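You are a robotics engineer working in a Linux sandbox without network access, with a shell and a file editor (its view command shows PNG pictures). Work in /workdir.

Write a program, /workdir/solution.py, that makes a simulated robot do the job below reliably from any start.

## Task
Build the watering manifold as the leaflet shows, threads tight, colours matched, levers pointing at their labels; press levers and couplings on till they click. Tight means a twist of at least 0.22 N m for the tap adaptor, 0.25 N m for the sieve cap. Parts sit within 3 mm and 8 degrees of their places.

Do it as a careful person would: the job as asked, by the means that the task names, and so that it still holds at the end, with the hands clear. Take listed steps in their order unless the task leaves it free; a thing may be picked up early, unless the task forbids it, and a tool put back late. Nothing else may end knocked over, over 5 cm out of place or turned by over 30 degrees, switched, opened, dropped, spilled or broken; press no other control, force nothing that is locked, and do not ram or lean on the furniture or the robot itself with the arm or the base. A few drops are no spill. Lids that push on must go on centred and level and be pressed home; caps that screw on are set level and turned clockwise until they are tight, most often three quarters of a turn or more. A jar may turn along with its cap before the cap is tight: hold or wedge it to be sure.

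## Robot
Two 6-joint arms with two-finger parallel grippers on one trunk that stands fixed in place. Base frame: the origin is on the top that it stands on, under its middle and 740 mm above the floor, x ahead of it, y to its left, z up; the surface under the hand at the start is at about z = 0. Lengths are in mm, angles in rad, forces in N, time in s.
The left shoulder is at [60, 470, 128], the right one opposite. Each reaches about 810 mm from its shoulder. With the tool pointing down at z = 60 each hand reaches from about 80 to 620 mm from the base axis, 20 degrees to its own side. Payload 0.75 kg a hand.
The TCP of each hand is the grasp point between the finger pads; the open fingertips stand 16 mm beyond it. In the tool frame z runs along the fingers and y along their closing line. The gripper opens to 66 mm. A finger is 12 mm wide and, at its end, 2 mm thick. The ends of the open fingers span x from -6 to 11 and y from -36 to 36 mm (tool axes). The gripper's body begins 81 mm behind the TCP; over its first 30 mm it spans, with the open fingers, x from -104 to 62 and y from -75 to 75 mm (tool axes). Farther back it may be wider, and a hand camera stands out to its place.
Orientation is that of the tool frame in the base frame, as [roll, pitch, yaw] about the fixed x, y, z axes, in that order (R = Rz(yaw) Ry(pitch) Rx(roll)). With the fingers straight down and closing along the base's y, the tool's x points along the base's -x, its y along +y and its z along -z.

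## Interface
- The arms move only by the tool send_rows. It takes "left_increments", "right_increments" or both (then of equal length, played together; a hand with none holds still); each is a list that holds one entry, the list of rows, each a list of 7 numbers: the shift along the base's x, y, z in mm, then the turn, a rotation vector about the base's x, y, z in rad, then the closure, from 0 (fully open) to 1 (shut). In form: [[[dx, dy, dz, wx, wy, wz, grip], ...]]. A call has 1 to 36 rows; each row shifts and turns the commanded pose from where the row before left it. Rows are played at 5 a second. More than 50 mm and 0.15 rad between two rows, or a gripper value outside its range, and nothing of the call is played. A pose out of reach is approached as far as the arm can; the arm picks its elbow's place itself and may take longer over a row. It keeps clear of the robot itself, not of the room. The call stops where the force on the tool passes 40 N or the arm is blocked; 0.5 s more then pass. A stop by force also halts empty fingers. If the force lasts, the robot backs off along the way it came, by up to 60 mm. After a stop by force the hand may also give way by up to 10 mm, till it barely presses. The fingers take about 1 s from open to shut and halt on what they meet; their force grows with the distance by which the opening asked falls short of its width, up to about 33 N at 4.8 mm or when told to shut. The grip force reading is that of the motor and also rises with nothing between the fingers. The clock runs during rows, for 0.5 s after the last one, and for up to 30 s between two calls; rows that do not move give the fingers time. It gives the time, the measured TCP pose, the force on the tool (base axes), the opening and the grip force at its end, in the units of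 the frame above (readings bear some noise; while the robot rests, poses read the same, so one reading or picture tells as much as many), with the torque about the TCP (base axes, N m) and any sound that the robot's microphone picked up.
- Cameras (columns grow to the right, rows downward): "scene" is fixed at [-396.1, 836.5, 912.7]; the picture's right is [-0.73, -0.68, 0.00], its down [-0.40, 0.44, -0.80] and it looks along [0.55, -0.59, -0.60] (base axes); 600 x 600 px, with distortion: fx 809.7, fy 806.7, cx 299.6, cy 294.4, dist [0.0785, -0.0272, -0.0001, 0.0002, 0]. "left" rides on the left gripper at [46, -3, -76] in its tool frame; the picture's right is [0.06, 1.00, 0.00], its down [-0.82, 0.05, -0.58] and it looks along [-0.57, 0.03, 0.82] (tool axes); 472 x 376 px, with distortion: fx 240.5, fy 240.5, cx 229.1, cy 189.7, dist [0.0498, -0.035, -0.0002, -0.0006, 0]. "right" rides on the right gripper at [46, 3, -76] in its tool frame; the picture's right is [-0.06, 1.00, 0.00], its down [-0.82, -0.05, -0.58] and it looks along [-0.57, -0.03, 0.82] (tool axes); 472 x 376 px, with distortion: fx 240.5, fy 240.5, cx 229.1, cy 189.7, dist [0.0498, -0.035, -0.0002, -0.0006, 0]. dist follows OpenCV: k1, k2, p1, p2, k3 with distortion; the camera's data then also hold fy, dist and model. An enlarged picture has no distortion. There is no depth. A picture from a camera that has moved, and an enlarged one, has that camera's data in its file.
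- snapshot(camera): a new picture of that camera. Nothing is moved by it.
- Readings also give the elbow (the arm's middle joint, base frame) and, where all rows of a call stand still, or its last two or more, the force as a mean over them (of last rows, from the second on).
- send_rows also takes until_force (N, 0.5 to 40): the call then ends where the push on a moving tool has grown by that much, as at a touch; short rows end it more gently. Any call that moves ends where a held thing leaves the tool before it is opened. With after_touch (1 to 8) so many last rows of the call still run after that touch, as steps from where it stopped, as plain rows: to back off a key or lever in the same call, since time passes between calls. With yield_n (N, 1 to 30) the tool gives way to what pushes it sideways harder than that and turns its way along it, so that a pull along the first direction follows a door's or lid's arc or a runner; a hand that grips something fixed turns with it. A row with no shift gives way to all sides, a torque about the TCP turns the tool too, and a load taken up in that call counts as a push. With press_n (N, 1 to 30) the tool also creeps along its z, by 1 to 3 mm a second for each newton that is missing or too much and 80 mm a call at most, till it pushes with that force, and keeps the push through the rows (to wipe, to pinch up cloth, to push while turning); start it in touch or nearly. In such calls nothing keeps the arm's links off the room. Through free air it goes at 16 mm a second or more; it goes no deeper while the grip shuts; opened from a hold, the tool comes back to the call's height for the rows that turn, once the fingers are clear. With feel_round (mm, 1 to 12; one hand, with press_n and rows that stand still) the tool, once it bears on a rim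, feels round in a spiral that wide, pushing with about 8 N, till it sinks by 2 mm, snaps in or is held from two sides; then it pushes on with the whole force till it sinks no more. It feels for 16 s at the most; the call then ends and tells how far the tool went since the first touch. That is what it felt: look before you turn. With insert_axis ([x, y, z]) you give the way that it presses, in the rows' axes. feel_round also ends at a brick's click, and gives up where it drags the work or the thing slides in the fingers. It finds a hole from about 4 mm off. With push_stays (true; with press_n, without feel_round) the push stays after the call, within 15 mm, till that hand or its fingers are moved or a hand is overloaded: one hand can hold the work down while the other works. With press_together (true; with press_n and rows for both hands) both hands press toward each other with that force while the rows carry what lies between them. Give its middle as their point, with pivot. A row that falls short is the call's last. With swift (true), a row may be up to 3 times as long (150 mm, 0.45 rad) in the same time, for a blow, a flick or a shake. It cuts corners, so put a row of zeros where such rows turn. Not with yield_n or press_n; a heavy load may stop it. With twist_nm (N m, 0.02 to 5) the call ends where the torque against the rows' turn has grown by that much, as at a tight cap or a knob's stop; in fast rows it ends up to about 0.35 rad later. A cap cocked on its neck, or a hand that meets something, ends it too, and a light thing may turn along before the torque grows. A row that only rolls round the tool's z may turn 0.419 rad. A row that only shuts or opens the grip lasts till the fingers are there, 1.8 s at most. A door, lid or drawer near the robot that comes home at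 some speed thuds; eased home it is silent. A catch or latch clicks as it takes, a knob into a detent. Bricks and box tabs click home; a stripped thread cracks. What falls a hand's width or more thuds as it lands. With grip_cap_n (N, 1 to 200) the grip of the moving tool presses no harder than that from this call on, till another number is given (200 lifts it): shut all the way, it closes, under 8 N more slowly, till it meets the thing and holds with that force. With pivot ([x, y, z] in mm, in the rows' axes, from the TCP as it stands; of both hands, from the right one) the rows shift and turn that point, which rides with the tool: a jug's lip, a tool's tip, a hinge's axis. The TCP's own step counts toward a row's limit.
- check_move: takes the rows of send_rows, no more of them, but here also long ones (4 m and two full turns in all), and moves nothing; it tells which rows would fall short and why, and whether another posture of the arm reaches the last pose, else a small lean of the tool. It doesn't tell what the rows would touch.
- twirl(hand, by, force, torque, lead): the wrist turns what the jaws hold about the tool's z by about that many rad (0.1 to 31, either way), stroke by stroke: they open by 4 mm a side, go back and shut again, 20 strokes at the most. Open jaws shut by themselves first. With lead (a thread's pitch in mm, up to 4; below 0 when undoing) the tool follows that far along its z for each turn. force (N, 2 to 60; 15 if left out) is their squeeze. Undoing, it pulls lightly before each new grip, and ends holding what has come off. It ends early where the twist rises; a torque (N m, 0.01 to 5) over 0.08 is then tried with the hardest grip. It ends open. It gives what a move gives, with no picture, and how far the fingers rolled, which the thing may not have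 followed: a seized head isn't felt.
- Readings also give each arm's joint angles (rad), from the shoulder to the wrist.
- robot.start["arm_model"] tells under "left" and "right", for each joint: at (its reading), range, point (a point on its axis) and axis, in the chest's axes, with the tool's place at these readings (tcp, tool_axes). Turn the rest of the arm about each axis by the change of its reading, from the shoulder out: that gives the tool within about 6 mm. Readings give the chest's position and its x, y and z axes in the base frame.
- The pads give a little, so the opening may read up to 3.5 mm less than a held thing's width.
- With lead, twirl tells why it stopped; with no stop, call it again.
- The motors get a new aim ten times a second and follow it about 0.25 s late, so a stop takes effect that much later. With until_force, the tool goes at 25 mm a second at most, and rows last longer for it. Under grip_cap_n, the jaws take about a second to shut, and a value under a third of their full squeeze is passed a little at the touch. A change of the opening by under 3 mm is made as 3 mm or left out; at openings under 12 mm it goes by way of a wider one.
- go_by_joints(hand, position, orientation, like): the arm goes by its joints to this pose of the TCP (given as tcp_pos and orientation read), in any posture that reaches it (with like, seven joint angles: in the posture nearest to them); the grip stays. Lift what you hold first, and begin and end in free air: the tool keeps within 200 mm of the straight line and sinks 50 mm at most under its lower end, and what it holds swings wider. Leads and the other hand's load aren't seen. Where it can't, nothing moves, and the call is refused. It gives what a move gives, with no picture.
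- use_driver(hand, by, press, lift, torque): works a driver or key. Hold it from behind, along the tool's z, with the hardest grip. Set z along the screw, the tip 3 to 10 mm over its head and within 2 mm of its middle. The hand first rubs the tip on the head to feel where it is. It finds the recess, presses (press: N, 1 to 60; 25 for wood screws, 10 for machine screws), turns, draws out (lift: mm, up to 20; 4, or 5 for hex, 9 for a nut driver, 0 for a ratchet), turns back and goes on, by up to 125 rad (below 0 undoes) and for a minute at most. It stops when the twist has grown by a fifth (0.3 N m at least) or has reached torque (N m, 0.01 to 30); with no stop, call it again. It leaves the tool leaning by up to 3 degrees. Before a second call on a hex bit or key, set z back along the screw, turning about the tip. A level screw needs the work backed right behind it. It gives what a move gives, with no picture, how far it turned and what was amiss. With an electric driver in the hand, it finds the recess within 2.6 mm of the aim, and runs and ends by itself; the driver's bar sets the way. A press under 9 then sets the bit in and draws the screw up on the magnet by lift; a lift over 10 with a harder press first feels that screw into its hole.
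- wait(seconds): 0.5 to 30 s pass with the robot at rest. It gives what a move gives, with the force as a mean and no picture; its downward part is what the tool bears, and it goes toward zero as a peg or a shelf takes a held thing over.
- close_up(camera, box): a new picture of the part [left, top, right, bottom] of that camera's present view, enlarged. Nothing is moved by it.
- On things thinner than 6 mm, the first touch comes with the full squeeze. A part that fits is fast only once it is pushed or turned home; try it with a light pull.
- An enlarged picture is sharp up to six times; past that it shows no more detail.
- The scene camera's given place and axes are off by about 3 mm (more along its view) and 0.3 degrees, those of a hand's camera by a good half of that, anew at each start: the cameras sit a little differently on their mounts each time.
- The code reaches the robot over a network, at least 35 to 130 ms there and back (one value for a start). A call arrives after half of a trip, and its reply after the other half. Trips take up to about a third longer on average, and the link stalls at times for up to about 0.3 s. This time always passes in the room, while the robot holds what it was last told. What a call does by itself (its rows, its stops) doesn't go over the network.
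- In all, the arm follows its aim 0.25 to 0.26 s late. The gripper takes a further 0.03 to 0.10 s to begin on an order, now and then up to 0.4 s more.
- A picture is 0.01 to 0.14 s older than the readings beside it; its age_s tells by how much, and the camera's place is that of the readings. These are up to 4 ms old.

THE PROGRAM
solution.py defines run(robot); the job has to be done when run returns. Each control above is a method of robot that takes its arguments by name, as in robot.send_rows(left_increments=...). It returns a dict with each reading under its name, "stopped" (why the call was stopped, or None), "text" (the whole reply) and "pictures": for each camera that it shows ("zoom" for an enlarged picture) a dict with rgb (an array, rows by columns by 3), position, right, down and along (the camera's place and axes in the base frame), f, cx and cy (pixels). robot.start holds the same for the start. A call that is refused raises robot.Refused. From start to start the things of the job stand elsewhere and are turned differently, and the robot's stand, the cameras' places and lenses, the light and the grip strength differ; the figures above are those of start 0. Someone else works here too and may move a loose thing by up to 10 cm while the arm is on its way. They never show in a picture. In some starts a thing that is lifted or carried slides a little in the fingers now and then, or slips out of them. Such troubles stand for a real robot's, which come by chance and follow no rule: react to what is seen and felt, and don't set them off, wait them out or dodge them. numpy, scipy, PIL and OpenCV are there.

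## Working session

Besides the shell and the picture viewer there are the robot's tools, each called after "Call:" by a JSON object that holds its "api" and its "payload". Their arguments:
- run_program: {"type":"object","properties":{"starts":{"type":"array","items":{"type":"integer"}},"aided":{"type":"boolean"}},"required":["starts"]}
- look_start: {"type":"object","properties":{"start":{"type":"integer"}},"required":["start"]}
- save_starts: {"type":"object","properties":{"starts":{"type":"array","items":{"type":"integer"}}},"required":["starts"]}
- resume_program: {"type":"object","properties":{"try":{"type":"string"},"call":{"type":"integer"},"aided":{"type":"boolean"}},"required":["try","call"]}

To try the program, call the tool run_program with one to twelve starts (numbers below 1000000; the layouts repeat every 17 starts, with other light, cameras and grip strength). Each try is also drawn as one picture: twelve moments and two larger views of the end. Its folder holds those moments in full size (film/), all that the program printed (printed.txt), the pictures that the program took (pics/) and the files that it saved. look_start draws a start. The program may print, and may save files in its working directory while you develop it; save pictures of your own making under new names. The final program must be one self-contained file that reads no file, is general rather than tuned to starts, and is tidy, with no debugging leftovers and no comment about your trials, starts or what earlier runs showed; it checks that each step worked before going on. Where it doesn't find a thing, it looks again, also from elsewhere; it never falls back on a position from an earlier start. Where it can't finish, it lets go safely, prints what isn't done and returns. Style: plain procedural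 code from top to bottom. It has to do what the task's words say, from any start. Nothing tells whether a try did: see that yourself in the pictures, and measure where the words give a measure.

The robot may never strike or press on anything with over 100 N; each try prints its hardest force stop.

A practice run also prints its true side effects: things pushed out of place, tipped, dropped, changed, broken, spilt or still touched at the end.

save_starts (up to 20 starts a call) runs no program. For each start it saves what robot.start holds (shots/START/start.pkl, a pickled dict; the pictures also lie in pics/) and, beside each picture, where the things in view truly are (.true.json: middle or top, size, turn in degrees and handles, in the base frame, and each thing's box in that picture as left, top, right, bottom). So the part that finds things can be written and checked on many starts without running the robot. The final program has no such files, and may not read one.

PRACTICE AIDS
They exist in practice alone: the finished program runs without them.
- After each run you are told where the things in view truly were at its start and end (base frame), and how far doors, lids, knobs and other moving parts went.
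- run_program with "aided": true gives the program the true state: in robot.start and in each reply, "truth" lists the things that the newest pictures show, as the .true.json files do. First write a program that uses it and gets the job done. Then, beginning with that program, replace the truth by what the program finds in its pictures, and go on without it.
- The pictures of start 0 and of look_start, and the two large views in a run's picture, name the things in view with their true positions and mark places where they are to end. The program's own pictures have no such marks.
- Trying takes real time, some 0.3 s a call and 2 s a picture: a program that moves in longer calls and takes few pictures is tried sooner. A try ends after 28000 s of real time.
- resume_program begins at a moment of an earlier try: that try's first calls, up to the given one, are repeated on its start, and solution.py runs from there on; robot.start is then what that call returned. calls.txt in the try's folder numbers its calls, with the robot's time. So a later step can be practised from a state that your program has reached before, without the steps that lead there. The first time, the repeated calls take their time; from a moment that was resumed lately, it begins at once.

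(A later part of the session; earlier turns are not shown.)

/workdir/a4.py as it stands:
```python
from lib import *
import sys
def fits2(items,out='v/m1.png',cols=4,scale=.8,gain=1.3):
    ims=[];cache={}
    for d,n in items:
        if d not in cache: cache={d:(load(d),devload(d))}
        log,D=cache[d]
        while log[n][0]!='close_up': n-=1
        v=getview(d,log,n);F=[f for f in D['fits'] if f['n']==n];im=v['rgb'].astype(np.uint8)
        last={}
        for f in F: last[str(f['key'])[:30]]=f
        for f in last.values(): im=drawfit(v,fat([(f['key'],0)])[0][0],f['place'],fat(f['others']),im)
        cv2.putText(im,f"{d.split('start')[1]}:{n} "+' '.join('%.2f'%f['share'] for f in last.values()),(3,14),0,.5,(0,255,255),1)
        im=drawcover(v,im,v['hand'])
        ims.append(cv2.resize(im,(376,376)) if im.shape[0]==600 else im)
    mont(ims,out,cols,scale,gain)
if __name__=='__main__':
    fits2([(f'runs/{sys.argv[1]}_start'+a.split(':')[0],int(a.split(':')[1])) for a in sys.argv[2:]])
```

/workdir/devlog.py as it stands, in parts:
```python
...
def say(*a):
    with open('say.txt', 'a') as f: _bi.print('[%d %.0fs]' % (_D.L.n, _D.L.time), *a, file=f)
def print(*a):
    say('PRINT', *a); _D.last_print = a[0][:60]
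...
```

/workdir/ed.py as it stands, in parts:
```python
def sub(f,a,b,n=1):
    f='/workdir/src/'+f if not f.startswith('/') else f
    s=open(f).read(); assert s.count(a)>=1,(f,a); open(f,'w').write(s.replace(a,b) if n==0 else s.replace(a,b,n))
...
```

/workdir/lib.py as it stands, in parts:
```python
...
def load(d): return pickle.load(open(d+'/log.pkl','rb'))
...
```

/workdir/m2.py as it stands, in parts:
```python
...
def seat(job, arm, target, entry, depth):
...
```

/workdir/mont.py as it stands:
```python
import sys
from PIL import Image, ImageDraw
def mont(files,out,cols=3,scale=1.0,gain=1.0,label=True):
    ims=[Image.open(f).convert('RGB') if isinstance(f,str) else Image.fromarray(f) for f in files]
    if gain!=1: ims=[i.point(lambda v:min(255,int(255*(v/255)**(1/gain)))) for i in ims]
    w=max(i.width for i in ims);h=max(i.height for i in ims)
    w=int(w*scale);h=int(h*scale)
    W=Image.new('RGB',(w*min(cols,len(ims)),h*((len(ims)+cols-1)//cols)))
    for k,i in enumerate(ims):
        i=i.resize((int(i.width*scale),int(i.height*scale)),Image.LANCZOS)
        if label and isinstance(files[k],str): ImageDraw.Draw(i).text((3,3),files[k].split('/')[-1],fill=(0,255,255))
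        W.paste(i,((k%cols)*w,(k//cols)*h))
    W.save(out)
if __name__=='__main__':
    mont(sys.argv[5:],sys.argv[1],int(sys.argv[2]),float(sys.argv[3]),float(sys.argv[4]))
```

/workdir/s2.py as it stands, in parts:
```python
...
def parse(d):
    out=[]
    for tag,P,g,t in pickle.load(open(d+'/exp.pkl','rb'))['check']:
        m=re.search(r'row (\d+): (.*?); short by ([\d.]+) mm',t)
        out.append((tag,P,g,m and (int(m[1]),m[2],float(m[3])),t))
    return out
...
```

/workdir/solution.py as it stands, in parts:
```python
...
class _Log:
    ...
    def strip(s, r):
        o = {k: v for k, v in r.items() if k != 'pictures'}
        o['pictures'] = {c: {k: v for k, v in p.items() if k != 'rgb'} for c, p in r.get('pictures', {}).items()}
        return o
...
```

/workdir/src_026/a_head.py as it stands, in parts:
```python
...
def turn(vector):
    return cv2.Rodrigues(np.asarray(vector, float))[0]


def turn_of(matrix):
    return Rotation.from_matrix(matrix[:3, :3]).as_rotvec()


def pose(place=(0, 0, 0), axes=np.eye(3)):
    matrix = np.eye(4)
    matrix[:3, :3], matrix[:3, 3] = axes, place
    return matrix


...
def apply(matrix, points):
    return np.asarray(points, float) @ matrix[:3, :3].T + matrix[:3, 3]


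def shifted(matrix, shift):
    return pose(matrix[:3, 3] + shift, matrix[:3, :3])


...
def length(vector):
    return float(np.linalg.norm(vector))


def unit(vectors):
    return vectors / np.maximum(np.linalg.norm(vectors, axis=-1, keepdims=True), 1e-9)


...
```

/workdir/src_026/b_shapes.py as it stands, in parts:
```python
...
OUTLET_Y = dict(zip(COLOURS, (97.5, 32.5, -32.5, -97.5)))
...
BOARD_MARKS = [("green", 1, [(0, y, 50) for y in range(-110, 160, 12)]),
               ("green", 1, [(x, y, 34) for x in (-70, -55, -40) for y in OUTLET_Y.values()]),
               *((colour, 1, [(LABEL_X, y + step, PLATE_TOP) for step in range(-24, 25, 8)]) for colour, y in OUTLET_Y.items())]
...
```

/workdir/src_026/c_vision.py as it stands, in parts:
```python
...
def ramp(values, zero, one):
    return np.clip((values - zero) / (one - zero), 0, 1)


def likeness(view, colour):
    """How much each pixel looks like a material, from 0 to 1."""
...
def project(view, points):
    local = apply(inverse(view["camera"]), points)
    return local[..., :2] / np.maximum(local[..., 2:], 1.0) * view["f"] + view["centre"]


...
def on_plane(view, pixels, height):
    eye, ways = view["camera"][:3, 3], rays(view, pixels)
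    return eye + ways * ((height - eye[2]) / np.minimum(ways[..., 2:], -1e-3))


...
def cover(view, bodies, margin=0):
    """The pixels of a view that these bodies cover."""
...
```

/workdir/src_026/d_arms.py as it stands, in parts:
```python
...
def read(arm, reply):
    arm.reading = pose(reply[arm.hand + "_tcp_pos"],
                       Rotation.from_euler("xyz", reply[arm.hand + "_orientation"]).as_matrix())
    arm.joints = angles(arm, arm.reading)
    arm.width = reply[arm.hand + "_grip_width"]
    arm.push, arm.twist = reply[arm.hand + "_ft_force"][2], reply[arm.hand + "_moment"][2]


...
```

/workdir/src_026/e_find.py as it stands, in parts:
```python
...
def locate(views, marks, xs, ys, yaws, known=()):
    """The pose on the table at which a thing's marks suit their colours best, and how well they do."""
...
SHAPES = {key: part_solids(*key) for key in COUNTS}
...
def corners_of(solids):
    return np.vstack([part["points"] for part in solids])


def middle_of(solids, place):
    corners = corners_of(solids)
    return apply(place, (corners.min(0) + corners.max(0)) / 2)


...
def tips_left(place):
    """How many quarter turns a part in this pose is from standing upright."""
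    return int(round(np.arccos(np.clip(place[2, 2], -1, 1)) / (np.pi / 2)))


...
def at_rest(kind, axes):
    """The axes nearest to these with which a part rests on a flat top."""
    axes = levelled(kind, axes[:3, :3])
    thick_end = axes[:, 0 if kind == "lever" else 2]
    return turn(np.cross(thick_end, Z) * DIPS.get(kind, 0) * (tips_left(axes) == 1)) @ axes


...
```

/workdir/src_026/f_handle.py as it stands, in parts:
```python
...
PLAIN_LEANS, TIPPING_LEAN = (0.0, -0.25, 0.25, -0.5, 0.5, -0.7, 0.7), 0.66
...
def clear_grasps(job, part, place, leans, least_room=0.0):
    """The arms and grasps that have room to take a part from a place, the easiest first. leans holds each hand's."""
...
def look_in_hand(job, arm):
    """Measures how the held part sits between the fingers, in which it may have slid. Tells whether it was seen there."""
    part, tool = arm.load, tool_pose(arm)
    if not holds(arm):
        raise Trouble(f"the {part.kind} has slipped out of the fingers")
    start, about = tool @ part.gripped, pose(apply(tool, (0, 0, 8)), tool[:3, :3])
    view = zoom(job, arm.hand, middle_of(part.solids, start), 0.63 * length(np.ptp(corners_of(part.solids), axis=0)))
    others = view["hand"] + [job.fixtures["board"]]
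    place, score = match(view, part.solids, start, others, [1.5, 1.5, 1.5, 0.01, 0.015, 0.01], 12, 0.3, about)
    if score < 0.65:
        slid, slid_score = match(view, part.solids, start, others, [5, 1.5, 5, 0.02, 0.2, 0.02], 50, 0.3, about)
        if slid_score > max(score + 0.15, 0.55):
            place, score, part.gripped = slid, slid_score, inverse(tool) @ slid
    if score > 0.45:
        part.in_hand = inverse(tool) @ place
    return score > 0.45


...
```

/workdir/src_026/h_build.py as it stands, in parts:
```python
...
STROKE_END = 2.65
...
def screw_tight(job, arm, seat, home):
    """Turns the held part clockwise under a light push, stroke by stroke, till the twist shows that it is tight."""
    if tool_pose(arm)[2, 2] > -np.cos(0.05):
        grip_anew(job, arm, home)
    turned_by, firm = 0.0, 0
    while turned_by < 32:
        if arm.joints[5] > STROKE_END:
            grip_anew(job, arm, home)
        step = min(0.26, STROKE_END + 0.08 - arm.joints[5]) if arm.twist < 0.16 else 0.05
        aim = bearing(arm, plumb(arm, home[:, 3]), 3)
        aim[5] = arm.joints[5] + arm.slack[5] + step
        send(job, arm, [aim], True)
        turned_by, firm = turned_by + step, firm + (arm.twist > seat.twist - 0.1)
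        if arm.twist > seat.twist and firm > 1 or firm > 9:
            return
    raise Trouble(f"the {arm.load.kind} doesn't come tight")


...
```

```bash
cd /workdir; export OMP_NUM_THREADS=1; cat ed.py; python3 - <<'EOF'
s=open('src/f_handle.py').read()
a='''    others = view["hand"] + [job.fixtures["board"]]
'''
b='''    if part.key == ("lever", "red"):
        # Its glossy front looks brown where it mirrors the green manifold.
        brown = ramp(view["warm"], 0, 0.25) * ramp(view["light"], 0.5, 0.38)
        view["maps"]["red"] = np.maximum(likeness(view, "red"), brown)
'''
assert s.count(a)==1
open('src/f_handle.py','w').write(s.replace(a,b+a))
EOF
cat t3.py; python3 t3.py runs/026_start217 1226 1252; python3 a4.py 026 217:1229 217:1231 217:1242 217:1244 219:87 219:100 
```

```text
def sub(f,a,b,n=1):
    f='/workdir/src/'+f if not f.startswith('/') else f
    s=open(f).read(); assert s.count(a)>=1,(f,a); open(f,'w').write(s.replace(a,b) if n==0 else s.replace(a,b,n))
def func(f,name,new):
    import re
    f='/workdir/src/'+f
    s=open(f).read(); m=re.search(r'^def %s\(.*?(?=^\S|\Z)'%name,s,re.S|re.M)
    m=re.search(r'^def %s\([^\n]*\n(?:(?:[ \t]+[^\n]*)?\n)*'%name,s,re.M); assert m,name
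    tail='\n\n' if m.end()<len(s) and new else ''
    open(f,'w').write(s[:m.start()]+(new.strip('\n')+'\n' if new else '')+tail+s[m.end():])
from lib import *
import sys
# true tool path of calls a..b relative to the last one
def arms_of(d):
    return {h:SimpleNamespace(**a) for h,a in devload(d)['job']['arms'].items()}
def trace(d,a,b):
    log=load(d);A=arms_of(d)
    for n in range(a,b):
        name,kw,r,_=log[n]
        if name!='send_rows': continue
        h=[k for k in kw if 'incre' in k][0].split('_')[0];R=np.array(kw[h+'_increments'][0]);read(A[h],r)
        print(n,len(R),R[:,:3].sum(0).round(1),tool_pose(A[h])[:3,3].round(1),(A[h].joints[:5]*1000).round(),r[h+'_ft_force'],r[h+'_grip_width'],r.get('heard',''))
if __name__=='__main__': trace(sys.argv[1],int(sys.argv[2]),int(sys.argv[3]))
1227 9 [164.1 -65.3 -20.4] [455.7  43.5  97.4] [-827.  956.  460.  -16. 1672.] [-6.0, 7.3, -2.5] 42.0 
1229 4 [  0.6  -5.2 -45.7] [456.4  39.   56.3] [-831.  991.  530.  -15. 1585.] [0.6, -1.0, 0.9] 42.0 
1231 3 [ -0.5   0.2 -26.4] [455.5  40.2  26.3] [-831. 1015.  582.  -16. 1530.] [0.2, 0.6, 0.1] 42.0 
1232 2 [ 1.  -1.7  0.6] [455.2  39.1  16.1] [-833. 1014.  619.  -13. 1489.] [5.8, -6.8, 2.6] 41.7 
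1233 2 [0.7 0.1 7.2] [455.1  39.1  17.3] [-833. 1013.  617.  -13. 1492.] [3.7, -4.2, -2.1] 42.0 
1234 2 [ 0.6 -0.   6.7] [455.   40.6  18.8] [-833. 1009.  620.   -9. 1497.] [1.3, -1.2, -2.4] 42.0 
1235 2 [ 0.7 -1.3  4.8] [456.6  39.6  25.4] [-833.  998.  619.   -7. 1494.] [0.5, -1.3, -2.5] 42.0 
1236 2 [-0.3 -0.7  0. ] [458.   37.7  29.9] [-833.  998.  604.   -7. 1498.] [2.2, -0.9, -1.5] 42.0 
1237 3 [ 0.2 -0.  -0.7] [458.   37.6  30.3] [-834.  997.  604.   -7. 1498.] [2.8, -2.4, -1.8] 42.0 
1238 1 [0. 0. 0.] [458.3  37.2  30.4] [-834.  998.  603.   -7. 1497.] [2.4, -2.0, -0.7] 42.0 
1239 4 [-2.6  0.8 38.2] [457.4  36.7  82. ] [-834.  998.  431.  -10. 1655.] [-5.1, 5.0, -1.1] 42.0 
1240 30 [-16.   27.4   7.2] [440.   60.3  92.1] [-808.  488. 1381.  -83.  851.] [0.4, -0.3, 1.3] 42.0 
1242 4 [  7.6 -12.1 -39.4] [446.2  52.8  47.3] [-810.  581. 1375.  -86.  778.] [-2.7, 4.4, 0.1] 42.0 
1244 3 [  4.9  -7.2 -19.5] [450.2  46.1  27.9] [-815.  631. 1355.  -79.  745.] [-3.5, 4.3, 1.2] 42.0 
1245 2 [ 2.9 -2.6 -6.4] [452.8  42.5  23.8] [-817.  650. 1336.  -78.  741.] [-6.1, 7.4, 5.3] 42.3 
1246 2 [-0.2  1.   8.7] [454.   42.9  24. ] [-817.  649. 1337.  -67.  736.] [1.3, -2.0, 1.6] 42.3 
1247 2 [-0.8  0.4  1. ] [454.2  42.6  24.2] [-818.  649. 1338.  -65.  734.] [2.8, -4.0, -1.4] 42.0 
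1248 2 [-0.9  0.6  0.9] [453.5  43.   24. ] [-817.  649. 1338.  -68.  737.] [3.5, -3.3, -0.2] 41.7 
1249 2 [-0.6  0.2  1.1] [453.3  43.5  23.8] [-816.  649. 1337.  -71.  742.] [4.6, -3.8, -1.2] 42.0 
1250 1 [ 0.  0. -0.] [452.1  45.2  22.2] [-816.  646. 1348.  -72.  736.] [3.7, -5.8, 0.3] 28.2 
1251 3 [-1.1  0.9 32.1] [449.1  46.5  47.3] [-817.  608. 1324.  -72.  812.] [0.3, 0.0, -2.9] 28.2 
```

View /workdir/v/m1.png

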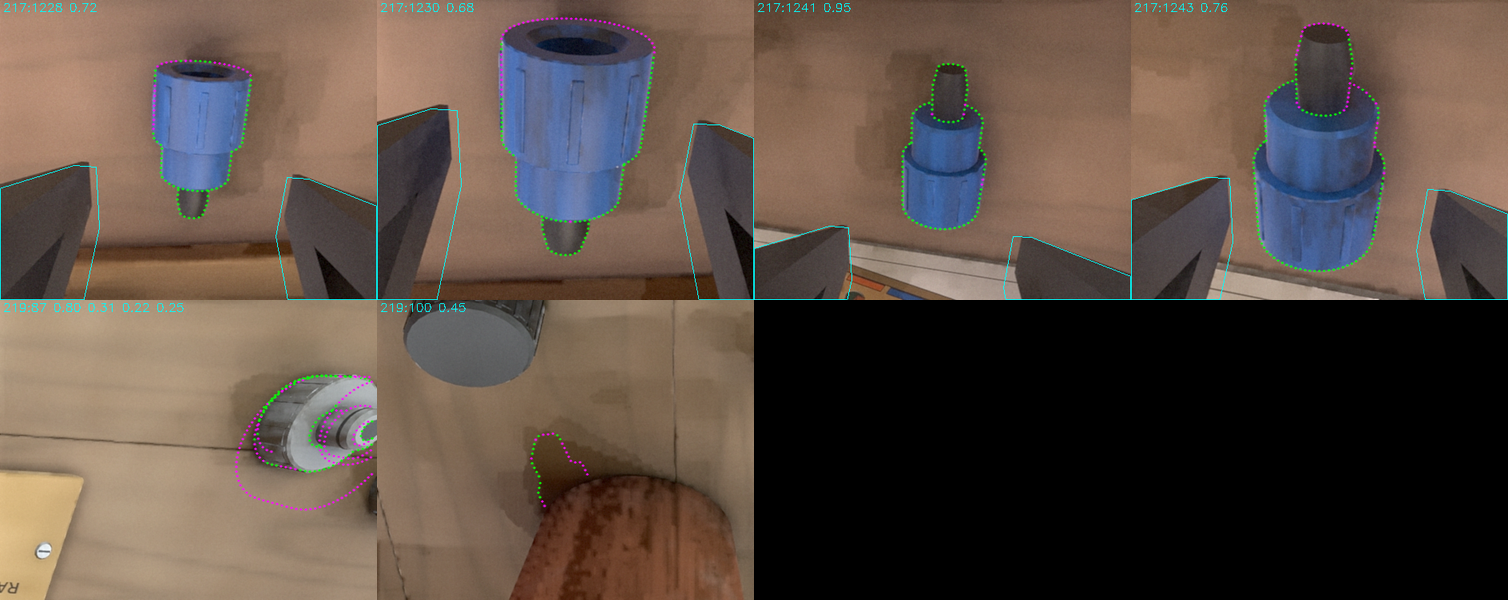

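```bash
cd /workdir; export OMP_NUM_THREADS=1; cat > c10.py <<'EOF'
from lib import *
import sys
for run in sys.argv[1:]:
  for d in sorted(glob.glob(f'runs/{run}_start*')):
    log=load(d);L=open(d+'/say.txt').readlines()
    for i,l in enumerate(L):
        if 'screw_tight' in l:
            n=int(l[1:].split()[0]);j=i-1
            n0=int(L[j][1:].split()[0])
            h=[k for k in log[n][1] if 'incre' in k][0].split('_')[0]
            tw=np.array([e[2][h+'_moment'][2] for e in log[n0+1:n+1] if e[0]=='send_rows'])
            k=j
            while '=====' not in L[k]: k-=1
            first=max(m for m in range(k,i) if ' sink ' in L[m] or 'comes_off' in L[m]);n1=int(L[first][1:].split()[0])
            allt=np.array([e[2][h+'_moment'][2] for e in log[n1+1:n+1] if e[0]=='send_rows' and len(e[1][h+'_increments'][0])==2 and abs(e[1][h+'_increments'][0][0][5])>.1])
            print(d[5:],L[k].split()[4],h[0],'z %.1f'%float(l.split('[')[2].split(']')[0].split()[2]),'free %.2f'%np.median(allt),tw[-10:].round(2))
EOF
python3 c10.py 026 023
```

```text
026_start204 cap l z 72.8 free 0.05 [0.02 0.05 0.08 0.04 0.02 0.05 0.06 0.3  0.41 0.54]
026_start204 adaptor l z 59.7 free 0.04 [0.24 0.22 0.31 0.3  0.35 0.32 0.24 0.3  0.39 0.43]
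026_start204 adaptor r z 58.8 free 0.04 [0.08 0.06 0.05 0.11 0.28 0.3  0.43 0.4  0.38 0.45]
026_start204 adaptor r z 59.5 free 0.04 [0.05 0.04 0.03 0.03 0.1  0.36 0.41 0.44]
026_start204 adaptor r z 58.4 free 0.04 [0.09 0.07 0.05 0.03 0.09 0.39 0.46]
026_start206 cap r z 73.1 free 0.05 [0.04 0.05 0.03 0.26 0.28 0.4  0.48]
026_start206 adaptor r z 57.9 free 0.05 [0.06 0.05 0.04 0.03 0.04 0.12 0.39 0.42 0.43]
026_start206 adaptor r z 56.5 free 0.05 [0.01 0.1  0.04 0.02 0.22 0.24 0.32 0.24 0.43]
026_start206 adaptor r z 56.7 free 0.06 [0.09 0.01 0.06 0.05 0.26 0.3  0.35 0.39 0.41 0.48]
026_start206 adaptor r z 56.9 free 0.05 [0.04 0.05 0.02 0.07 0.38 0.37 0.37 0.41 0.46]
026_start207 cap l z 73.5 free 0.05 [0.08 0.07 0.03 0.04 0.05 0.05 0.05 0.32 0.43 0.54]
026_start207 adaptor r z 56.8 free 0.05 [0.05 0.07 0.04 0.08 0.02 0.05 0.34 0.36 0.36 0.46]
026_start207 adaptor r z 57.0 free 0.05 [-0.03  0.01  0.05  0.06  0.03  0.15  0.34  0.39  0.38  0.43]
026_start207 adaptor r z 56.6 free 0.05 [0.36 0.34 0.38 0.35 0.3  0.16 0.28 0.38 0.41 0.48]
026_start207 adaptor r z 57.3 free 0.05 [0.06 0.08 0.04 0.03 0.04 0.17 0.15 0.4  0.4  0.44]
026_start208 cap l z 73.0 free 0.05 [0.06 0.09 0.08 0.07 0.04 0.06 0.05 0.31 0.4  0.49]
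026_start208 adaptor r z 58.7 free 0.05 [0.05 0.07 0.09 0.07 0.01 0.02 0.32 0.35 0.41 0.43]
026_start208 adaptor r z 57.5 free 0.05 [0.09 0.06 0.04 0.08 0.08 0.07 0.38 0.34 0.37 0.46]
026_start208 adaptor r z 57.5 free 0.05 [0.08 0.02 0.07 0.06 0.03 0.27 0.35 0.37 0.38 0.46]
026_start208 adaptor r z 57.8 free 0.06 [0.09 0.33 0.34 0.33 0.33 0.17 0.32 0.33 0.42 0.48]
026_start212 cap l z 73.3 free 0.06 [0.06 0.04 0.05 0.02 0.06 0.05 0.33 0.32 0.41 0.48]
026_start212 adaptor r z 56.7 free 0.05 [0.4  0.39 0.41 0.39 0.36 0.36 0.32 0.24 0.32 0.41]
026_start212 adaptor l z 56.7 free 0.05 [ 0.06  0.06  0.05 -0.01  0.02  0.19  0.27  0.3   0.39  0.45]
026_start212 adaptor r z 57.7 free 0.05 [0.02 0.04 0.03 0.08 0.12 0.29 0.34 0.36 0.4  0.44]
026_start212 adaptor l z 56.4 free 0.05 [0.08 0.07 0.24 0.28 0.35 0.4  0.39 0.42 0.4  0.47]
026_start217 cap l z 73.2 free 0.05 [0.03 0.05 0.03 0.02 0.07 0.08 0.06 0.1  0.5  0.53]
026_start217 adaptor r z 57.5 free 0.04 [0.06 0.37 0.33 0.31 0.29 0.26 0.17 0.32 0.38 0.52]
026_start217 adaptor l z 58.5 free 0.04 [0.72]
026_start217 adaptor r z 58.5 free 0.05 [0.04 0.03 0.04 0.04 0.04 0.3  0.24 0.38 0.44]
026_start217 adaptor l z 57.9 free 0.03 [0.36 0.36 0.37 0.42 0.43]
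026_start219 cap l z 73.8 free 0.07 [0.08 0.03 0.04 0.05 0.19 0.31 0.28 0.37 0.44 0.54]
026_start219 adaptor l z 57.8 free 0.05 [0.03 0.02 0.04 0.05 0.06 0.16 0.13 0.39 0.39 0.43]
026_start219 adaptor l z 56.9 free 0.05 [0.16 0.21 0.26 0.25 0.33 0.36 0.38 0.42 0.42 0.45]
026_start219 adaptor r z 57.3 free 0.04 [0.01 0.04 0.02 0.02 0.03 0.14 0.43 0.36 0.41 0.47]
026_start219 adaptor l z 58.7 free 0.04 [0.37 0.4  0.41 0.32 0.3  0.23 0.33 0.44]
026_start220 cap l z 72.5 free 0.06 [0.05 0.07 0.07 0.08 0.07 0.27 0.34 0.38 0.45 0.56]
026_start220 adaptor l z 59.5 free 0.05 [0.04 0.21 0.25 0.31 0.28 0.25 0.2  0.29 0.39 0.44]
026_start220 adaptor l z 57.6 free 0.05 [0.05 0.06 0.04 0.05 0.07 0.09 0.03 0.11 0.4  0.47]
026_start220 adaptor r z 57.4 free 0.05 [0.09 0.09 0.04 0.23 0.16 0.21 0.27 0.37 0.4  0.44]
026_start220 adaptor r z 57.9 free 0.05 [0.05 0.01 0.09 0.32 0.33 0.4  0.42 0.47]
026_start223 cap r z 73.6 free 0.05 [0.06 0.05 0.05 0.01 0.36 0.44 0.52]
026_start223 adaptor r z 56.4 free 0.05 [0.37 0.32 0.36 0.32 0.36 0.22 0.28 0.32 0.38 0.44]
026_start223 adaptor r z 57.7 free 0.05 [0.06 0.09 0.05 0.05 0.28 0.35 0.39 0.32 0.41 0.49]
026_start223 adaptor r z 57.2 free 0.05 [0.07 0.03 0.06 0.22 0.26 0.29 0.33 0.4  0.38 0.43]
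026_start223 adaptor r z 58.9 free 0.05 [0.02 0.27 0.28 0.35 0.39 0.43]
023_start35 cap l z 75.4 free 0.05 [0.06 0.05 0.02 0.02 0.06 0.04 0.05 0.36 0.41 0.54]
023_start35 adaptor l z 58.5 free 0.05 [0.1  0.39 0.39 0.44]
023_start35 adaptor r z 57.0 free 0.06 [0.03 0.09 0.06 0.09 0.23 0.31 0.37 0.42 0.46]
023_start35 adaptor r z 57.2 free 0.06 [0.04 0.05 0.08 0.1  0.37 0.4  0.46]
023_start35 adaptor r z 57.7 free 0.07 [0.06 0.16 0.18 0.26 0.24 0.31 0.35 0.37 0.42 0.43]
023_start39 cap l z 72.9 free 0.06 [0.03 0.04 0.07 0.09 0.05 0.06 0.07 0.34 0.39 0.46]
023_start39 adaptor r z 57.5 free 0.05 [0.04 0.08 0.04 0.25 0.29 0.32 0.32 0.37 0.42 0.45]
023_start39 adaptor l z 58.4 free 0.05 [0.53]
023_start39 adaptor r z 57.8 free 0.05 [0.04 0.05 0.06 0.02 0.08 0.36 0.34 0.42 0.48]
023_start39 adaptor l z 57.5 free 0.06 [0.02 0.02 0.06 0.23 0.28 0.31 0.37 0.42 0.42 0.45]
023_start40 cap l z 74.5 free 0.05 [0.07 0.07 0.   0.08 0.07 0.01 0.06 0.13 0.52 0.58]
023_start40 adaptor l z 56.2 free 0.05 [0.03 0.05 0.26 0.21 0.3  0.3  0.33 0.38 0.39 0.44]
023_start40 adaptor r z 58.2 free 0.05 [0.03 0.04 0.06 0.17 0.27 0.27 0.35 0.42 0.42 0.46]
023_start40 adaptor l z 56.9 free 0.04 [0.37 0.42 0.35 0.38 0.35 0.26 0.24 0.35 0.37 0.47]
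023_start40 adaptor l z 58.1 free 0.05 [0.46]
023_start41 cap l z 72.9 free 0.06 [0.03 0.02 0.   0.04 0.03 0.06 0.31 0.41 0.45 0.53]
023_start41 adaptor l z 57.6 free 0.05 [0.06 0.06 0.05 0.09 0.27 0.29 0.32 0.35 0.37 0.45]
023_start41 adaptor r z 58.1 free 0.05 [0.02 0.05 0.05 0.03 0.03 0.21 0.29 0.32 0.35 0.45]
023_start41 adaptor l z 57.2 free 0.05 [0.06 0.09 0.06 0.06 0.09 0.13 0.31 0.32 0.4  0.43]
023_start41 adaptor l z 56.6 free 0.05 [0.08 0.06 0.06 0.05 0.05 0.3  0.33 0.36 0.37 0.43]
023_start43 cap l z 73.0 free 0.05 [0.07 0.09 0.07 0.07 0.06 0.07 0.07 0.08 0.39 0.48]
023_start43 adaptor l z 58.5 free 0.05 [0.47]
023_start43 adaptor r z 56.5 free 0.04 [0.05 0.09 0.28 0.3  0.25 0.17 0.33 0.37 0.37 0.45]
023_start43 adaptor r z 57.9 free 0.04 [0.04 0.03 0.1  0.34 0.38 0.45]
023_start43 adaptor r z 58.4 free 0.05 [0.05 0.09 0.13 0.4  0.39 0.44]
023_start44 cap l z 73.9 free 0.06 [0.05 0.06 0.1  0.06 0.07 0.06 0.26 0.39 0.43 0.49]
023_start44 adaptor r z 57.3 free 0.04 [0.02 0.05 0.05 0.24 0.26 0.32 0.3  0.42 0.39 0.47]
023_start44 adaptor l z 58.9 free 0.05 [0.36 0.4  0.43]
023_start44 adaptor r z 57.0 free 0.04 [-0.01  0.29  0.34  0.32  0.23  0.26  0.2   0.37  0.41  0.44]
023_start44 adaptor r z 57.2 free 0.04 [0.03 0.04 0.15 0.44 0.43]
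023_start45 cap l z 73.6 free 0.05 [0.05 0.1  0.04 0.03 0.06 0.04 0.04 0.08 0.47 0.49]
023_start45 adaptor r z 59.3 free 0.04 [0.04 0.03 0.06 0.07 0.33 0.37 0.42 0.46]
023_start45 adaptor l z 56.8 free 0.05 [0.05 0.03 0.07 0.04 0.09 0.08 0.37 0.33 0.37 0.45]
023_start45 adaptor r z 57.9 free 0.04 [0.08 0.08 0.07 0.3  0.29 0.31 0.36 0.36 0.42 0.46]
023_start45 adaptor l z 58.3 free 0.04 [0.36 0.41 0.44]
023_start46 cap l z 73.8 free 0.05 [0.02 0.07 0.08 0.08 0.06 0.1  0.09 0.35 0.43 0.55]
023_start46 adaptor r z 57.2 free 0.05 [0.06 0.04 0.07 0.18 0.24 0.31 0.32 0.33 0.37 0.45]
023_start46 adaptor l z 57.2 free 0.04 [0.03 0.08 0.23 0.25 0.29 0.31 0.31 0.41 0.41 0.47]
023_start46 adaptor r z 58.2 free 0.05 [0.02 0.05 0.08 0.23 0.18 0.29 0.33 0.37 0.36 0.44]
023_start46 adaptor l z 56.6 free 0.04 [0.02 0.   0.16 0.22 0.24 0.32 0.33 0.35 0.39 0.46]
023_start48 cap l z 70.8 free 0.05 [ 0.   -0.01  0.    0.05  0.05  0.03  0.08  0.36  0.3   0.5 ]
023_start48 adaptor l z 57.6 free 0.05 [0.05 0.03 0.03 0.09 0.1  0.02 0.29 0.32 0.39 0.44]
023_start48 adaptor l z 56.6 free 0.05 [0.03 0.05 0.15 0.33 0.28 0.33 0.36 0.39 0.42 0.46]
023_start48 adaptor l z 56.2 free 0.04 [0.04 0.01 0.04 0.01 0.23 0.29 0.29 0.36 0.39 0.44]
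023_start48 adaptor l z 58.3 free 0.04 [0.13 0.3  0.24 0.18 0.24 0.3  0.4  0.48]
```

```bash
cd /workdir; python3 - <<'EOF'
from ed import *
sub('h_build.py','''    turned_by, firm = 0.0, 0
''','''    turned_by, firm, wary = 0.0, 0, 0
''')
sub('h_build.py','''        step = min(0.26, STROKE_END + 0.08 - arm.joints[5]) if arm.twist < 0.16 else 0.05
''','''        step = 0.05 if wary else min(0.26, STROKE_END + 0.08 - arm.joints[5])
''')
sub('h_build.py','''        turned_by, firm = turned_by + step, firm + (arm.twist > seat.twist - 0.1)
''','''        turned_by, firm = turned_by + step, firm + (arm.twist > seat.twist - 0.1)
        # The steps stay small for a while after any rise of the twist, through a new grip too.
        wary = 3 if arm.twist >= 0.16 else max(wary - 1, 0)
''')
EOF
sed -n '/^def screw_tight/,/^def sight_seated/p' src/h_build.py
cat src/*.py > solution.py; python3 -m pyflakes solution.py; python3 - <<'EOF'
import ast,re
s=open('/workdir/solution.py').read();t=ast.parse(s)
names=[n.name for n in t.body if isinstance(n,(ast.FunctionDef,ast.ClassDef))]+[x.id for n in t.body if isinstance(n,ast.Assign) for tg in n.targets for x in ast.walk(tg) if isinstance(x,ast.Name)]
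print('unused:',[n for n in names if len(re.findall(r'\b'+n+r'\b',s))<2])
print([(i+1,len(l)) for i,l in enumerate(s.split('\n')) if len(l)>125])
print(len(s.split('\n')), re.findall(r'open\(|truth|pickle|print\(.*',s))
print('\n'.join(l.strip() for l in s.split('\n') if '#' in l and '----' not in l))
print('triple blank', s.count('\n\n\n\n'))
EOF
```

```text
def screw_tight(job, arm, seat, home):
    """Turns the held part clockwise under a light push, stroke by stroke, till the twist shows that it is tight."""
    if tool_pose(arm)[2, 2] > -np.cos(0.05):
        grip_anew(job, arm, home)
    turned_by, firm, wary = 0.0, 0, 0
    while turned_by < 32:
        if arm.joints[5] > STROKE_END:
            grip_anew(job, arm, home)
        step = 0.05 if wary else min(0.26, STROKE_END + 0.08 - arm.joints[5])
        aim = bearing(arm, plumb(arm, home[:, 3]), 3)
        aim[5] = arm.joints[5] + arm.slack[5] + step
        send(job, arm, [aim], True)
        turned_by, firm = turned_by + step, firm + (arm.twist > seat.twist - 0.1)
        # The steps stay small for a while after any rise of the twist, through a new grip too.
        wary = 3 if arm.twist >= 0.16 else max(wary - 1, 0)
        if arm.twist > seat.twist and firm > 1 or firm > 9:
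            return
    raise Trouble(f"the {arm.load.kind} doesn't come tight")


def sight_seated(job, arm, part, seat, least_score=0.4):
unused: ['run']
[(87, 126), (170, 126), (179, 128), (180, 126), (195, 128), (201, 126), (204, 130), (787, 132), (799, 132), (892, 127), (917, 138), (944, 126), (952, 132), (1039, 133), (1117, 138), (1136, 127), (1318, 139), (1365, 126), (1380, 129), (1614, 132)]
1743 ['print(f"{name}: {trouble}")', 'print("Not done: " + ", ".join(undone) if undone else "The manifold is built.")']
# Hue range (degrees) and strength ramp of the coloured materials; brightness range of the neutral ones.
# The table's usual brightness, and the logarithms of its red and its blue against its green.
# The board's frame lies on the table under the middle of the four outlets, with y toward the sieve.
# The robot keeps its hands out of this space round each arm's foot.
# Spots by which the large things are recognised: a colour, 1 if they have it or -1 if they lack it, and the spots.
# The joints' ranges for working, and how far beyond these they may go in passing.
# How far each joint's aim must lead it before it moves, how far it droops, and its stiffness (N mm a rad).
# An upward force reading (N) that the joints' friction alone doesn't give.
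# How far a travelling hand keeps from things, except near a tight start or goal.
# Views of the board for the calibration: turn about the vertical, lean about x and y, distance.
# About how high a part's middle lies over what it rests on.
# How far a part that lies on its side dips toward its thin end: these always do, and these may after a fall.
# The outline of these parts is the same both ways up: radii just inside and outside the hollow in their underside.
# The score of a sighting that needs no second look.
# How far off its expected pose a part may be that leans on something.
# Where a hand looks from to survey its side of the table: x, y outward, and its turn outward.
# A part's width across the grip that fits it, the height of that grip's middle, and how far the fingertips reach past that.
# How much wider than the part the fingers open.
# The fingers lean about their closing line; at the tipping lean a quarter turn just keeps the gripper off the table.
# Its glossy front looks brown where it mirrors the green manifold.
# The leaflet's steps. For each part: the heights of its underside where it meets its seat, under which it has surely
# found that, and when it is home; and the twist reading (N m) at which its thread is surely tight.
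# The parts that are pressed on, with the height of the face on which the fingertips bear.
# Where to aim, try after try, if a part doesn't go in.
# The steps stay small for a while after any rise of the twist, through a new grip too.
triple blank 2
python3.13: No module named pyflakes
```

```bash
cd /workdir; awk 'length>124 {print FILENAME":"FNR": "$0}' src/*.py; tail -c 30 src/a_head.py | od -c | tail -3; tail -c 30 src/f_handle.py | od -c | tail -3;  grep -n -Pzo '\n\n\n\n.*' solution.py | tr '\0' '\n' | grep -v '^$'
```

```text
src/a_head.py:87:     arc = unit(np.array([(i, j, 3 - i - j) for i in range(4) for j in range(4 - i)], float)) if rounding else np.zeros((1, 3))
src/b_shapes.py:80: TRAY = [solid("unknown", [(i * x, j * y, z) for x, y, z in ((146, 96, 0), (156, 105, 52)) for i in (-1, 1) for j in (-1, 1)])]
src/b_shapes.py:89:                *((colour, 1, [(LABEL_X, y + step, PLATE_TOP) for step in range(-24, 25, 8)]) for colour, y in OUTLET_Y.items())]
src/b_shapes.py:90: LEAFLET_MARKS = [("white", sign, [(0.49 * up, y, max(0.87 * up, 0)) for up, y in [(7 * sign, y) for y in range(-200, 201, 20)]
src/c_vision.py:9:     return {"rgb": rgb, "light": np.exp(logs).mean(2), "warm": logs[..., 0] - logs[..., 1], "cool": logs[..., 2] - logs[..., 1],
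src/c_vision.py:15:     """How bright and of what tint the bare table is in a view, as a list of one entry; empty if it shows too little of it."""
src/c_vision.py:18:     bare = (abs(on_plane(view, pixels, 0)[:, :2] - [235, 0]) < [185, 550]).all(1) & ~cover(view, bodies, 5)[tuple(pixels.T[::-1])]
src/e_find.py:106:             place, score = locate([view], BOARD_MARKS, np.arange(150, 560, 6), np.arange(-400, 400, 6), np.arange(-0.4, 0.41, 0.05))
src/e_find.py:118:         goal = pose(apply(board, (-40, 40 + 60 * side, 30)) - axes @ (distance * unit(np.array([-0.3, 0, 1])) + [46, 0, -76]), axes)
src/e_find.py:211:     """A part's pose, turned over if the end that faces the camera shows a hollow where it should have none, or the reverse."""
src/e_find.py:215:     top, circle = corners_of(solids)[:, 2].max() * Z, np.array([turn(Z * angle) @ X for angle in np.arange(24) * np.pi / 12])
src/e_find.py:236:     return [(solids, place) for solids, place in bodies if len(solids) > 3 or len(solids) == 1 or length(place[:3, 3] - point) < distance]
src/e_find.py:263:             start = shifted(start, (on_plane(view, project(view, spot), middle_of(SHAPES[key], start)[2]) - spot) * [1, 1, 0])
src/e_find.py:271:     results = [(key, *match(view, SHAPES[key], start, others, [15, 15, 2.5, 0.01, 0.01, 0.3], reach, plain)) for key, start in best]
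src/e_find.py:358: SURVEY_VIEWS = [(200, 60, 0), (310, 170, 0.1), (290, 150, 1.57), (300, 380, 1.57), (400, 400, 0), (240, 200, -2.9), (330, 560, 1.57)]
src/f_handle.py:46:             yield shifted(grasp, axes[:, 1] * (span.min() + span.max()) / 2), min(slant, np.pi / 2 - slant) + length(site - sites[0]) / 60
src/f_handle.py:65:     """The gap that the hand keeps as it comes to a grasp along its fingers and rises from it; -inf if that is out of reach."""
src/f_handle.py:247:         options = sorted(((strain(arm, place @ grasp) - room, place) for room, place in options if room > 9), key=lambda option: option[0])
src/g_plan.py:45:     return [way for way in ways if tips_left(way[2]) < tips_left(place) and (part.kind != "lever" or abs(way[2][2, 0]) < 0.5)]
src/g_plan.py:60:         moves += [(*way, at_rest(part.kind, part.place)) for way in clear_grasps(job, part, part.place, {hand: PLAIN_LEANS})[:3]]
src/h_build.py:162:             if length(miss[:2, 3]) < 2 and -3 < miss[2, 3] < 2.5 and length(turn_of(miss)[:3 if part.kind == "lever" else 2]) < 0.1:
0000000       *       s       *       a   r   c       f   o   r       s
0000020       i   n       s   i   g   n   s   ]   )   )  \n  \n
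0000036
0000000   1       i   f       r   o   u   n   d   _   o   n   _   t   o
0000020   p       e   l   s   e       N   o   n   e   ]   )  \n
0000036
1:
# ---------------------------------------------------------------- what the things look like
1:
# ---------------------------------------------------------------- the arms
```

```bash
cd /workdir; export OMP_NUM_THREADS=1; cp solution.py v/before_wrap.py; python3 - <<'EOF'
from ed import *
import glob
sub('a_head.py','''    arc = unit(np.array([(i, j, 3 - i - j) for i in range(4) for j in range(4 - i)], float)) if rounding else np.zeros((1, 3))
''','''    ways = [(i, j, 3 - i - j) for i in range(4) for j in range(4 - i)]
    arc = unit(np.array(ways, float)) if rounding else np.zeros((1, 3))
''')
sub('b_shapes.py','''(156, 105, 52)) for i in (-1, 1) for j in (-1, 1)])]''','''(156, 105, 52))
                          for i in (-1, 1) for j in (-1, 1)])]''')
sub('b_shapes.py','''for step in range(-24, 25, 8)]) for colour, y in OUTLET_Y.items())]''','''for step in range(-24, 25, 8)])
                 for colour, y in OUTLET_Y.items())]''')
sub('b_shapes.py','''max(0.87 * up, 0)) for up, y in [(7 * sign, y) for y in range(-200, 201, 20)]''','''max(0.87 * up, 0))
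                                  for up, y in [(7 * sign, y) for y in range(-200, 201, 20)]''')
sub('c_vision.py','''    return {"rgb": rgb, "light": np.exp(logs).mean(2), "warm": logs[..., 0] - logs[..., 1], "cool": logs[..., 2] - logs[..., 1],
            "maps": {}, "camera"''','''    return {"rgb": rgb, "light": np.exp(logs).mean(2),
            "warm": logs[..., 0] - logs[..., 1], "cool": logs[..., 2] - logs[..., 1],
            "maps": {}, "camera"''')
sub('c_vision.py','''"""How bright and of what tint the bare table is in a view, as a list of one entry; empty if it shows too little of it."""''','''"""The brightness and tint of the bare table in a view, as a list of one entry; empty if too little of it shows."""''')
sub('c_vision.py','''.all(1) & ~cover(view, bodies, 5)[tuple(pixels.T[::-1])]''','''.all(1)
    bare &= ~cover(view, bodies, 5)[tuple(pixels.T[::-1])]''')
sub('e_find.py','''np.arange(-400, 400, 6), np.arange(-0.4, 0.41, 0.05))''','''np.arange(-400, 400, 6),
                              np.arange(-0.4, 0.41, 0.05))''')
sub('e_find.py','''place, score = locate([view], BOARD_MARKS''','''place, _ = locate([view], BOARD_MARKS''')
sub('e_find.py','''        goal = pose(apply(board, (-40, 40 + 60 * side, 30)) - axes @ (distance * unit(np.array([-0.3, 0, 1])) + [46, 0, -76]), axes)
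''','''        ahead = distance * unit(np.array([-0.3, 0, 1])) + [46, 0, -76]
        goal = pose(apply(board, (-40, 40 + 60 * side, 30)) - axes @ ahead, axes)
''')
sub('e_find.py','''"""A part's pose, turned over if the end that faces the camera shows a hollow where it should have none, or the reverse."""''','''"""A part's pose, turned over if the end facing the camera shows a hollow where none should be, or the reverse."""''')
sub('e_find.py','''    top, circle = corners_of(solids)[:, 2].max() * Z, np.array([turn(Z * angle) @ X for angle in np.arange(24) * np.pi / 12])
''','''    top = corners_of(solids)[:, 2].max() * Z
    circle = np.array([turn(Z * angle) @ X for angle in np.arange(24) * np.pi / 12])
''')
sub('e_find.py','''in bodies if len(solids) > 3 or len(solids) == 1''','''in bodies
            if len(solids) > 3 or len(solids) == 1''')
sub('e_find.py','''            start = shifted(start, (on_plane(view, project(view, spot), middle_of(SHAPES[key], start)[2]) - spot) * [1, 1, 0])
''','''            in_line = on_plane(view, project(view, spot), middle_of(SHAPES[key], start)[2])
            start = shifted(start, (in_line - spot) * [1, 1, 0])
''')
sub('e_find.py','''[15, 15, 2.5, 0.01, 0.01, 0.3], reach, plain)) for key, start in best]''','''[15, 15, 2.5, 0.01, 0.01, 0.3], reach, plain))
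               for key, start in best]''')
sub('e_find.py','''(240, 200, -2.9), (330, 560, 1.57)]''','''(240, 200, -2.9),
                (330, 560, 1.57)]''')
sub('f_handle.py','''            yield shifted(grasp, axes[:, 1] * (span.min() + span.max()) / 2), min(slant, np.pi / 2 - slant) + length(site - sites[0]) / 60
''','''            roughness = min(slant, np.pi / 2 - slant) + length(site - sites[0]) / 60
            yield shifted(grasp, axes[:, 1] * (span.min() + span.max()) / 2), roughness
''')
sub('f_handle.py','''rises from it; -inf if that is out of reach."""''','''rises from it; -inf if out of reach."""''')
sub('f_handle.py','''if room > 9), key=lambda option: option[0])''','''if room > 9),
                         key=lambda option: option[0])''')
sub('g_plan.py','''    return [way for way in ways if tips_left(way[2])''','''    return [way for way in ways
            if tips_left(way[2])''')
sub('g_plan.py','''        moves += [(*way, at_rest(part.kind, part.place)) for way in clear_grasps(job, part, part.place, {hand: PLAIN_LEANS})[:3]]
''','''        ways = clear_grasps(job, part, part.place, {hand: PLAIN_LEANS})
        moves += [(*way, at_rest(part.kind, part.place)) for way in ways[:3]]
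''')
sub('h_build.py','''            if length(miss[:2, 3]) < 2 and -3 < miss[2, 3] < 2.5 and length(turn_of(miss)[:3 if part.kind == "lever" else 2]) < 0.1:
''','''            askew = length(turn_of(miss)[:3 if part.kind == "lever" else 2])
            if length(miss[:2, 3]) < 2 and -3 < miss[2, 3] < 2.5 and askew < 0.1:
''')
for f in glob.glob('src/*.py'):
    s=open(f).read().rstrip('\n')+'\n'
    if 'a_head' not in f: s='\n\n'+s.lstrip('\n')
    open(f,'w').write(s)
EOF
cat src/*.py > solution.py; diff v/before_wrap.py solution.py | grep -c '^[<>]'; awk 'length>124' solution.py; python3 - <<'EOF'
import symtable,builtins,solution,importlib.util,numpy as np
s=open('solution.py').read();print('triple',s.count('\n\n\n\n'))
def walk(t):
    for y in t.get_symbols():
        if y.is_global() and y.is_referenced() and not hasattr(solution,y.get_name()) and not hasattr(builtins,y.get_name()): print('undefined',t.get_name(),y.get_name())
        if t.get_type()=='function' and y.is_local() and not y.is_referenced() and y.get_name()[0] not in '_.' and not any(y.get_name() in c.get_identifiers() for c in t.get_children()): print('unused',t.get_name(),y.get_name())
    for c in t.get_children(): walk(c)
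walk(symtable.symtable(s,'s','exec'))
sp=importlib.util.spec_from_file_location('o','v/before_wrap.py');o=importlib.util.module_from_spec(sp);sp.loader.exec_module(o)
for n in ('BOARD_MARKS','LEAFLET_MARKS','SURVEY_VIEWS'): assert getattr(o,n)==getattr(solution,n)
for n in ('BOARD','TRAY'): assert all(np.array_equal(a['points'],b['points']) for a,b in zip(getattr(o,n),getattr(solution,n)))
print('ok')
EOF
diff v/before_wrap.py solution.py | grep '^>' | cut -c1-130; rm -rf src_027; cp -r src src_027; cp solution.py final_027.py
```

```text
63
triple 0
undefined top x
undefined top z
undefined top y
undefined top i
undefined top j
undefined top sign
undefined top up
undefined top side
undefined top r
undefined top a
undefined top kind
undefined top colour
undefined top key
unused turned x
unused turned y
unused turned angles
unused block arc
unused finger_solids opening
unused finger_solids sections
unused finger_solids side
unused hand_balls opening
unused hand_balls radius
unused hand_balls flare
unused genexpr y
unused paced pace
unused swept balls
unused bodies_of skipped
unused swing height
unused swing radius
unused thinned view
unused agreement first
unused near_to point
unused near_to distance
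unused identify plain
unused forget part
unused missing job
unused survey arm
unused survey side
unused grasps height
unused between_pads grasp
unused set_downs bodies
unused set_downs spot
unused seat_leans leans
unused tippings axes
unused list_seats entry
unused list_seats engaged
unused list_seats home
unused list_seats twist
ok
>     ways = [(i, j, 3 - i - j) for i in range(4) for j in range(4 - i)]
>     arc = unit(np.array(ways, float)) if rounding else np.zeros((1, 3))
> TRAY = [solid("unknown", [(i * x, j * y, z) for x, y, z in ((146, 96, 0), (156, 105, 52))
>                           for i in (-1, 1) for j in (-1, 1)])]
>                *((colour, 1, [(LABEL_X, y + step, PLATE_TOP) for step in range(-24, 25, 8)])
>                  for colour, y in OUTLET_Y.items())]
> LEAFLET_MARKS = [("white", sign, [(0.49 * up, y, max(0.87 * up, 0))
>                                   for up, y in [(7 * sign, y) for y in range(-200, 201, 20)]
> 
>     return {"rgb": rgb, "light": np.exp(logs).mean(2),
>             "warm": logs[..., 0] - logs[..., 1], "cool": logs[..., 2] - logs[..., 1],
>     """The brightness and tint of the bare table in a view, as a list of one entry; empty if too little of it shows."""
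>     bare = (abs(on_plane(view, pixels, 0)[:, :2] - [235, 0]) < [185, 550]).all(1)
>     bare &= ~cover(view, bodies, 5)[tuple(pixels.T[::-1])]
>             place, _ = locate([view], BOARD_MARKS, np.arange(150, 560, 6), np.arange(-400, 400, 6),
>                               np.arange(-0.4, 0.41, 0.05))
>         ahead = distance * unit(np.array([-0.3, 0, 1])) + [46, 0, -76]
>         goal = pose(apply(board, (-40, 40 + 60 * side, 30)) - axes @ ahead, axes)
>     """A part's pose, turned over if the end facing the camera shows a hollow where none should be, or the reverse."""
>     top = corners_of(solids)[:, 2].max() * Z
>     circle = np.array([turn(Z * angle) @ X for angle in np.arange(24) * np.pi / 12])
>     return [(solids, place) for solids, place in bodies
>             if len(solids) > 3 or len(solids) == 1 or length(place[:3, 3] - point) < distance]
>             in_line = on_plane(view, project(view, spot), middle_of(SHAPES[key], start)[2])
>             start = shifted(start, (in_line - spot) * [1, 1, 0])
>     results = [(key, *match(view, SHAPES[key], start, others, [15, 15, 2.5, 0.01, 0.01, 0.3], reach, plain))
>                for key, start in best]
> SURVEY_VIEWS = [(200, 60, 0), (310, 170, 0.1), (290, 150, 1.57), (300, 380, 1.57), (400, 400, 0), (240, 200, -2.9),
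>                 (330, 560, 1.57)]
>             roughness = min(slant, np.pi / 2 - slant) + length(site - sites[0]) / 60
>             yield shifted(grasp, axes[:, 1] * (span.min() + span.max()) / 2), roughness
>     """The gap that the hand keeps as it comes to a grasp along its fingers and rises from it; -inf if out of reach."""
>         options = sorted(((strain(arm, place @ grasp) - room, place) for room, place in options if room > 9),
>                          key=lambda option: option[0])
>     return [way for way in ways
>             if tips_left(way[2]) < tips_left(place) and (part.kind != "lever" or abs(way[2][2, 0]) < 0.5)]
>         ways = clear_grasps(job, part, part.place, {hand: PLAIN_LEANS})
>         moves += [(*way, at_rest(part.kind, part.place)) for way in ways[:3]]
>             askew = length(turn_of(miss)[:3 if part.kind == "lever" else 2])
>             if length(miss[:2, 3]) < 2 and -3 < miss[2, 3] < 2.5 and askew < 0.1:
```

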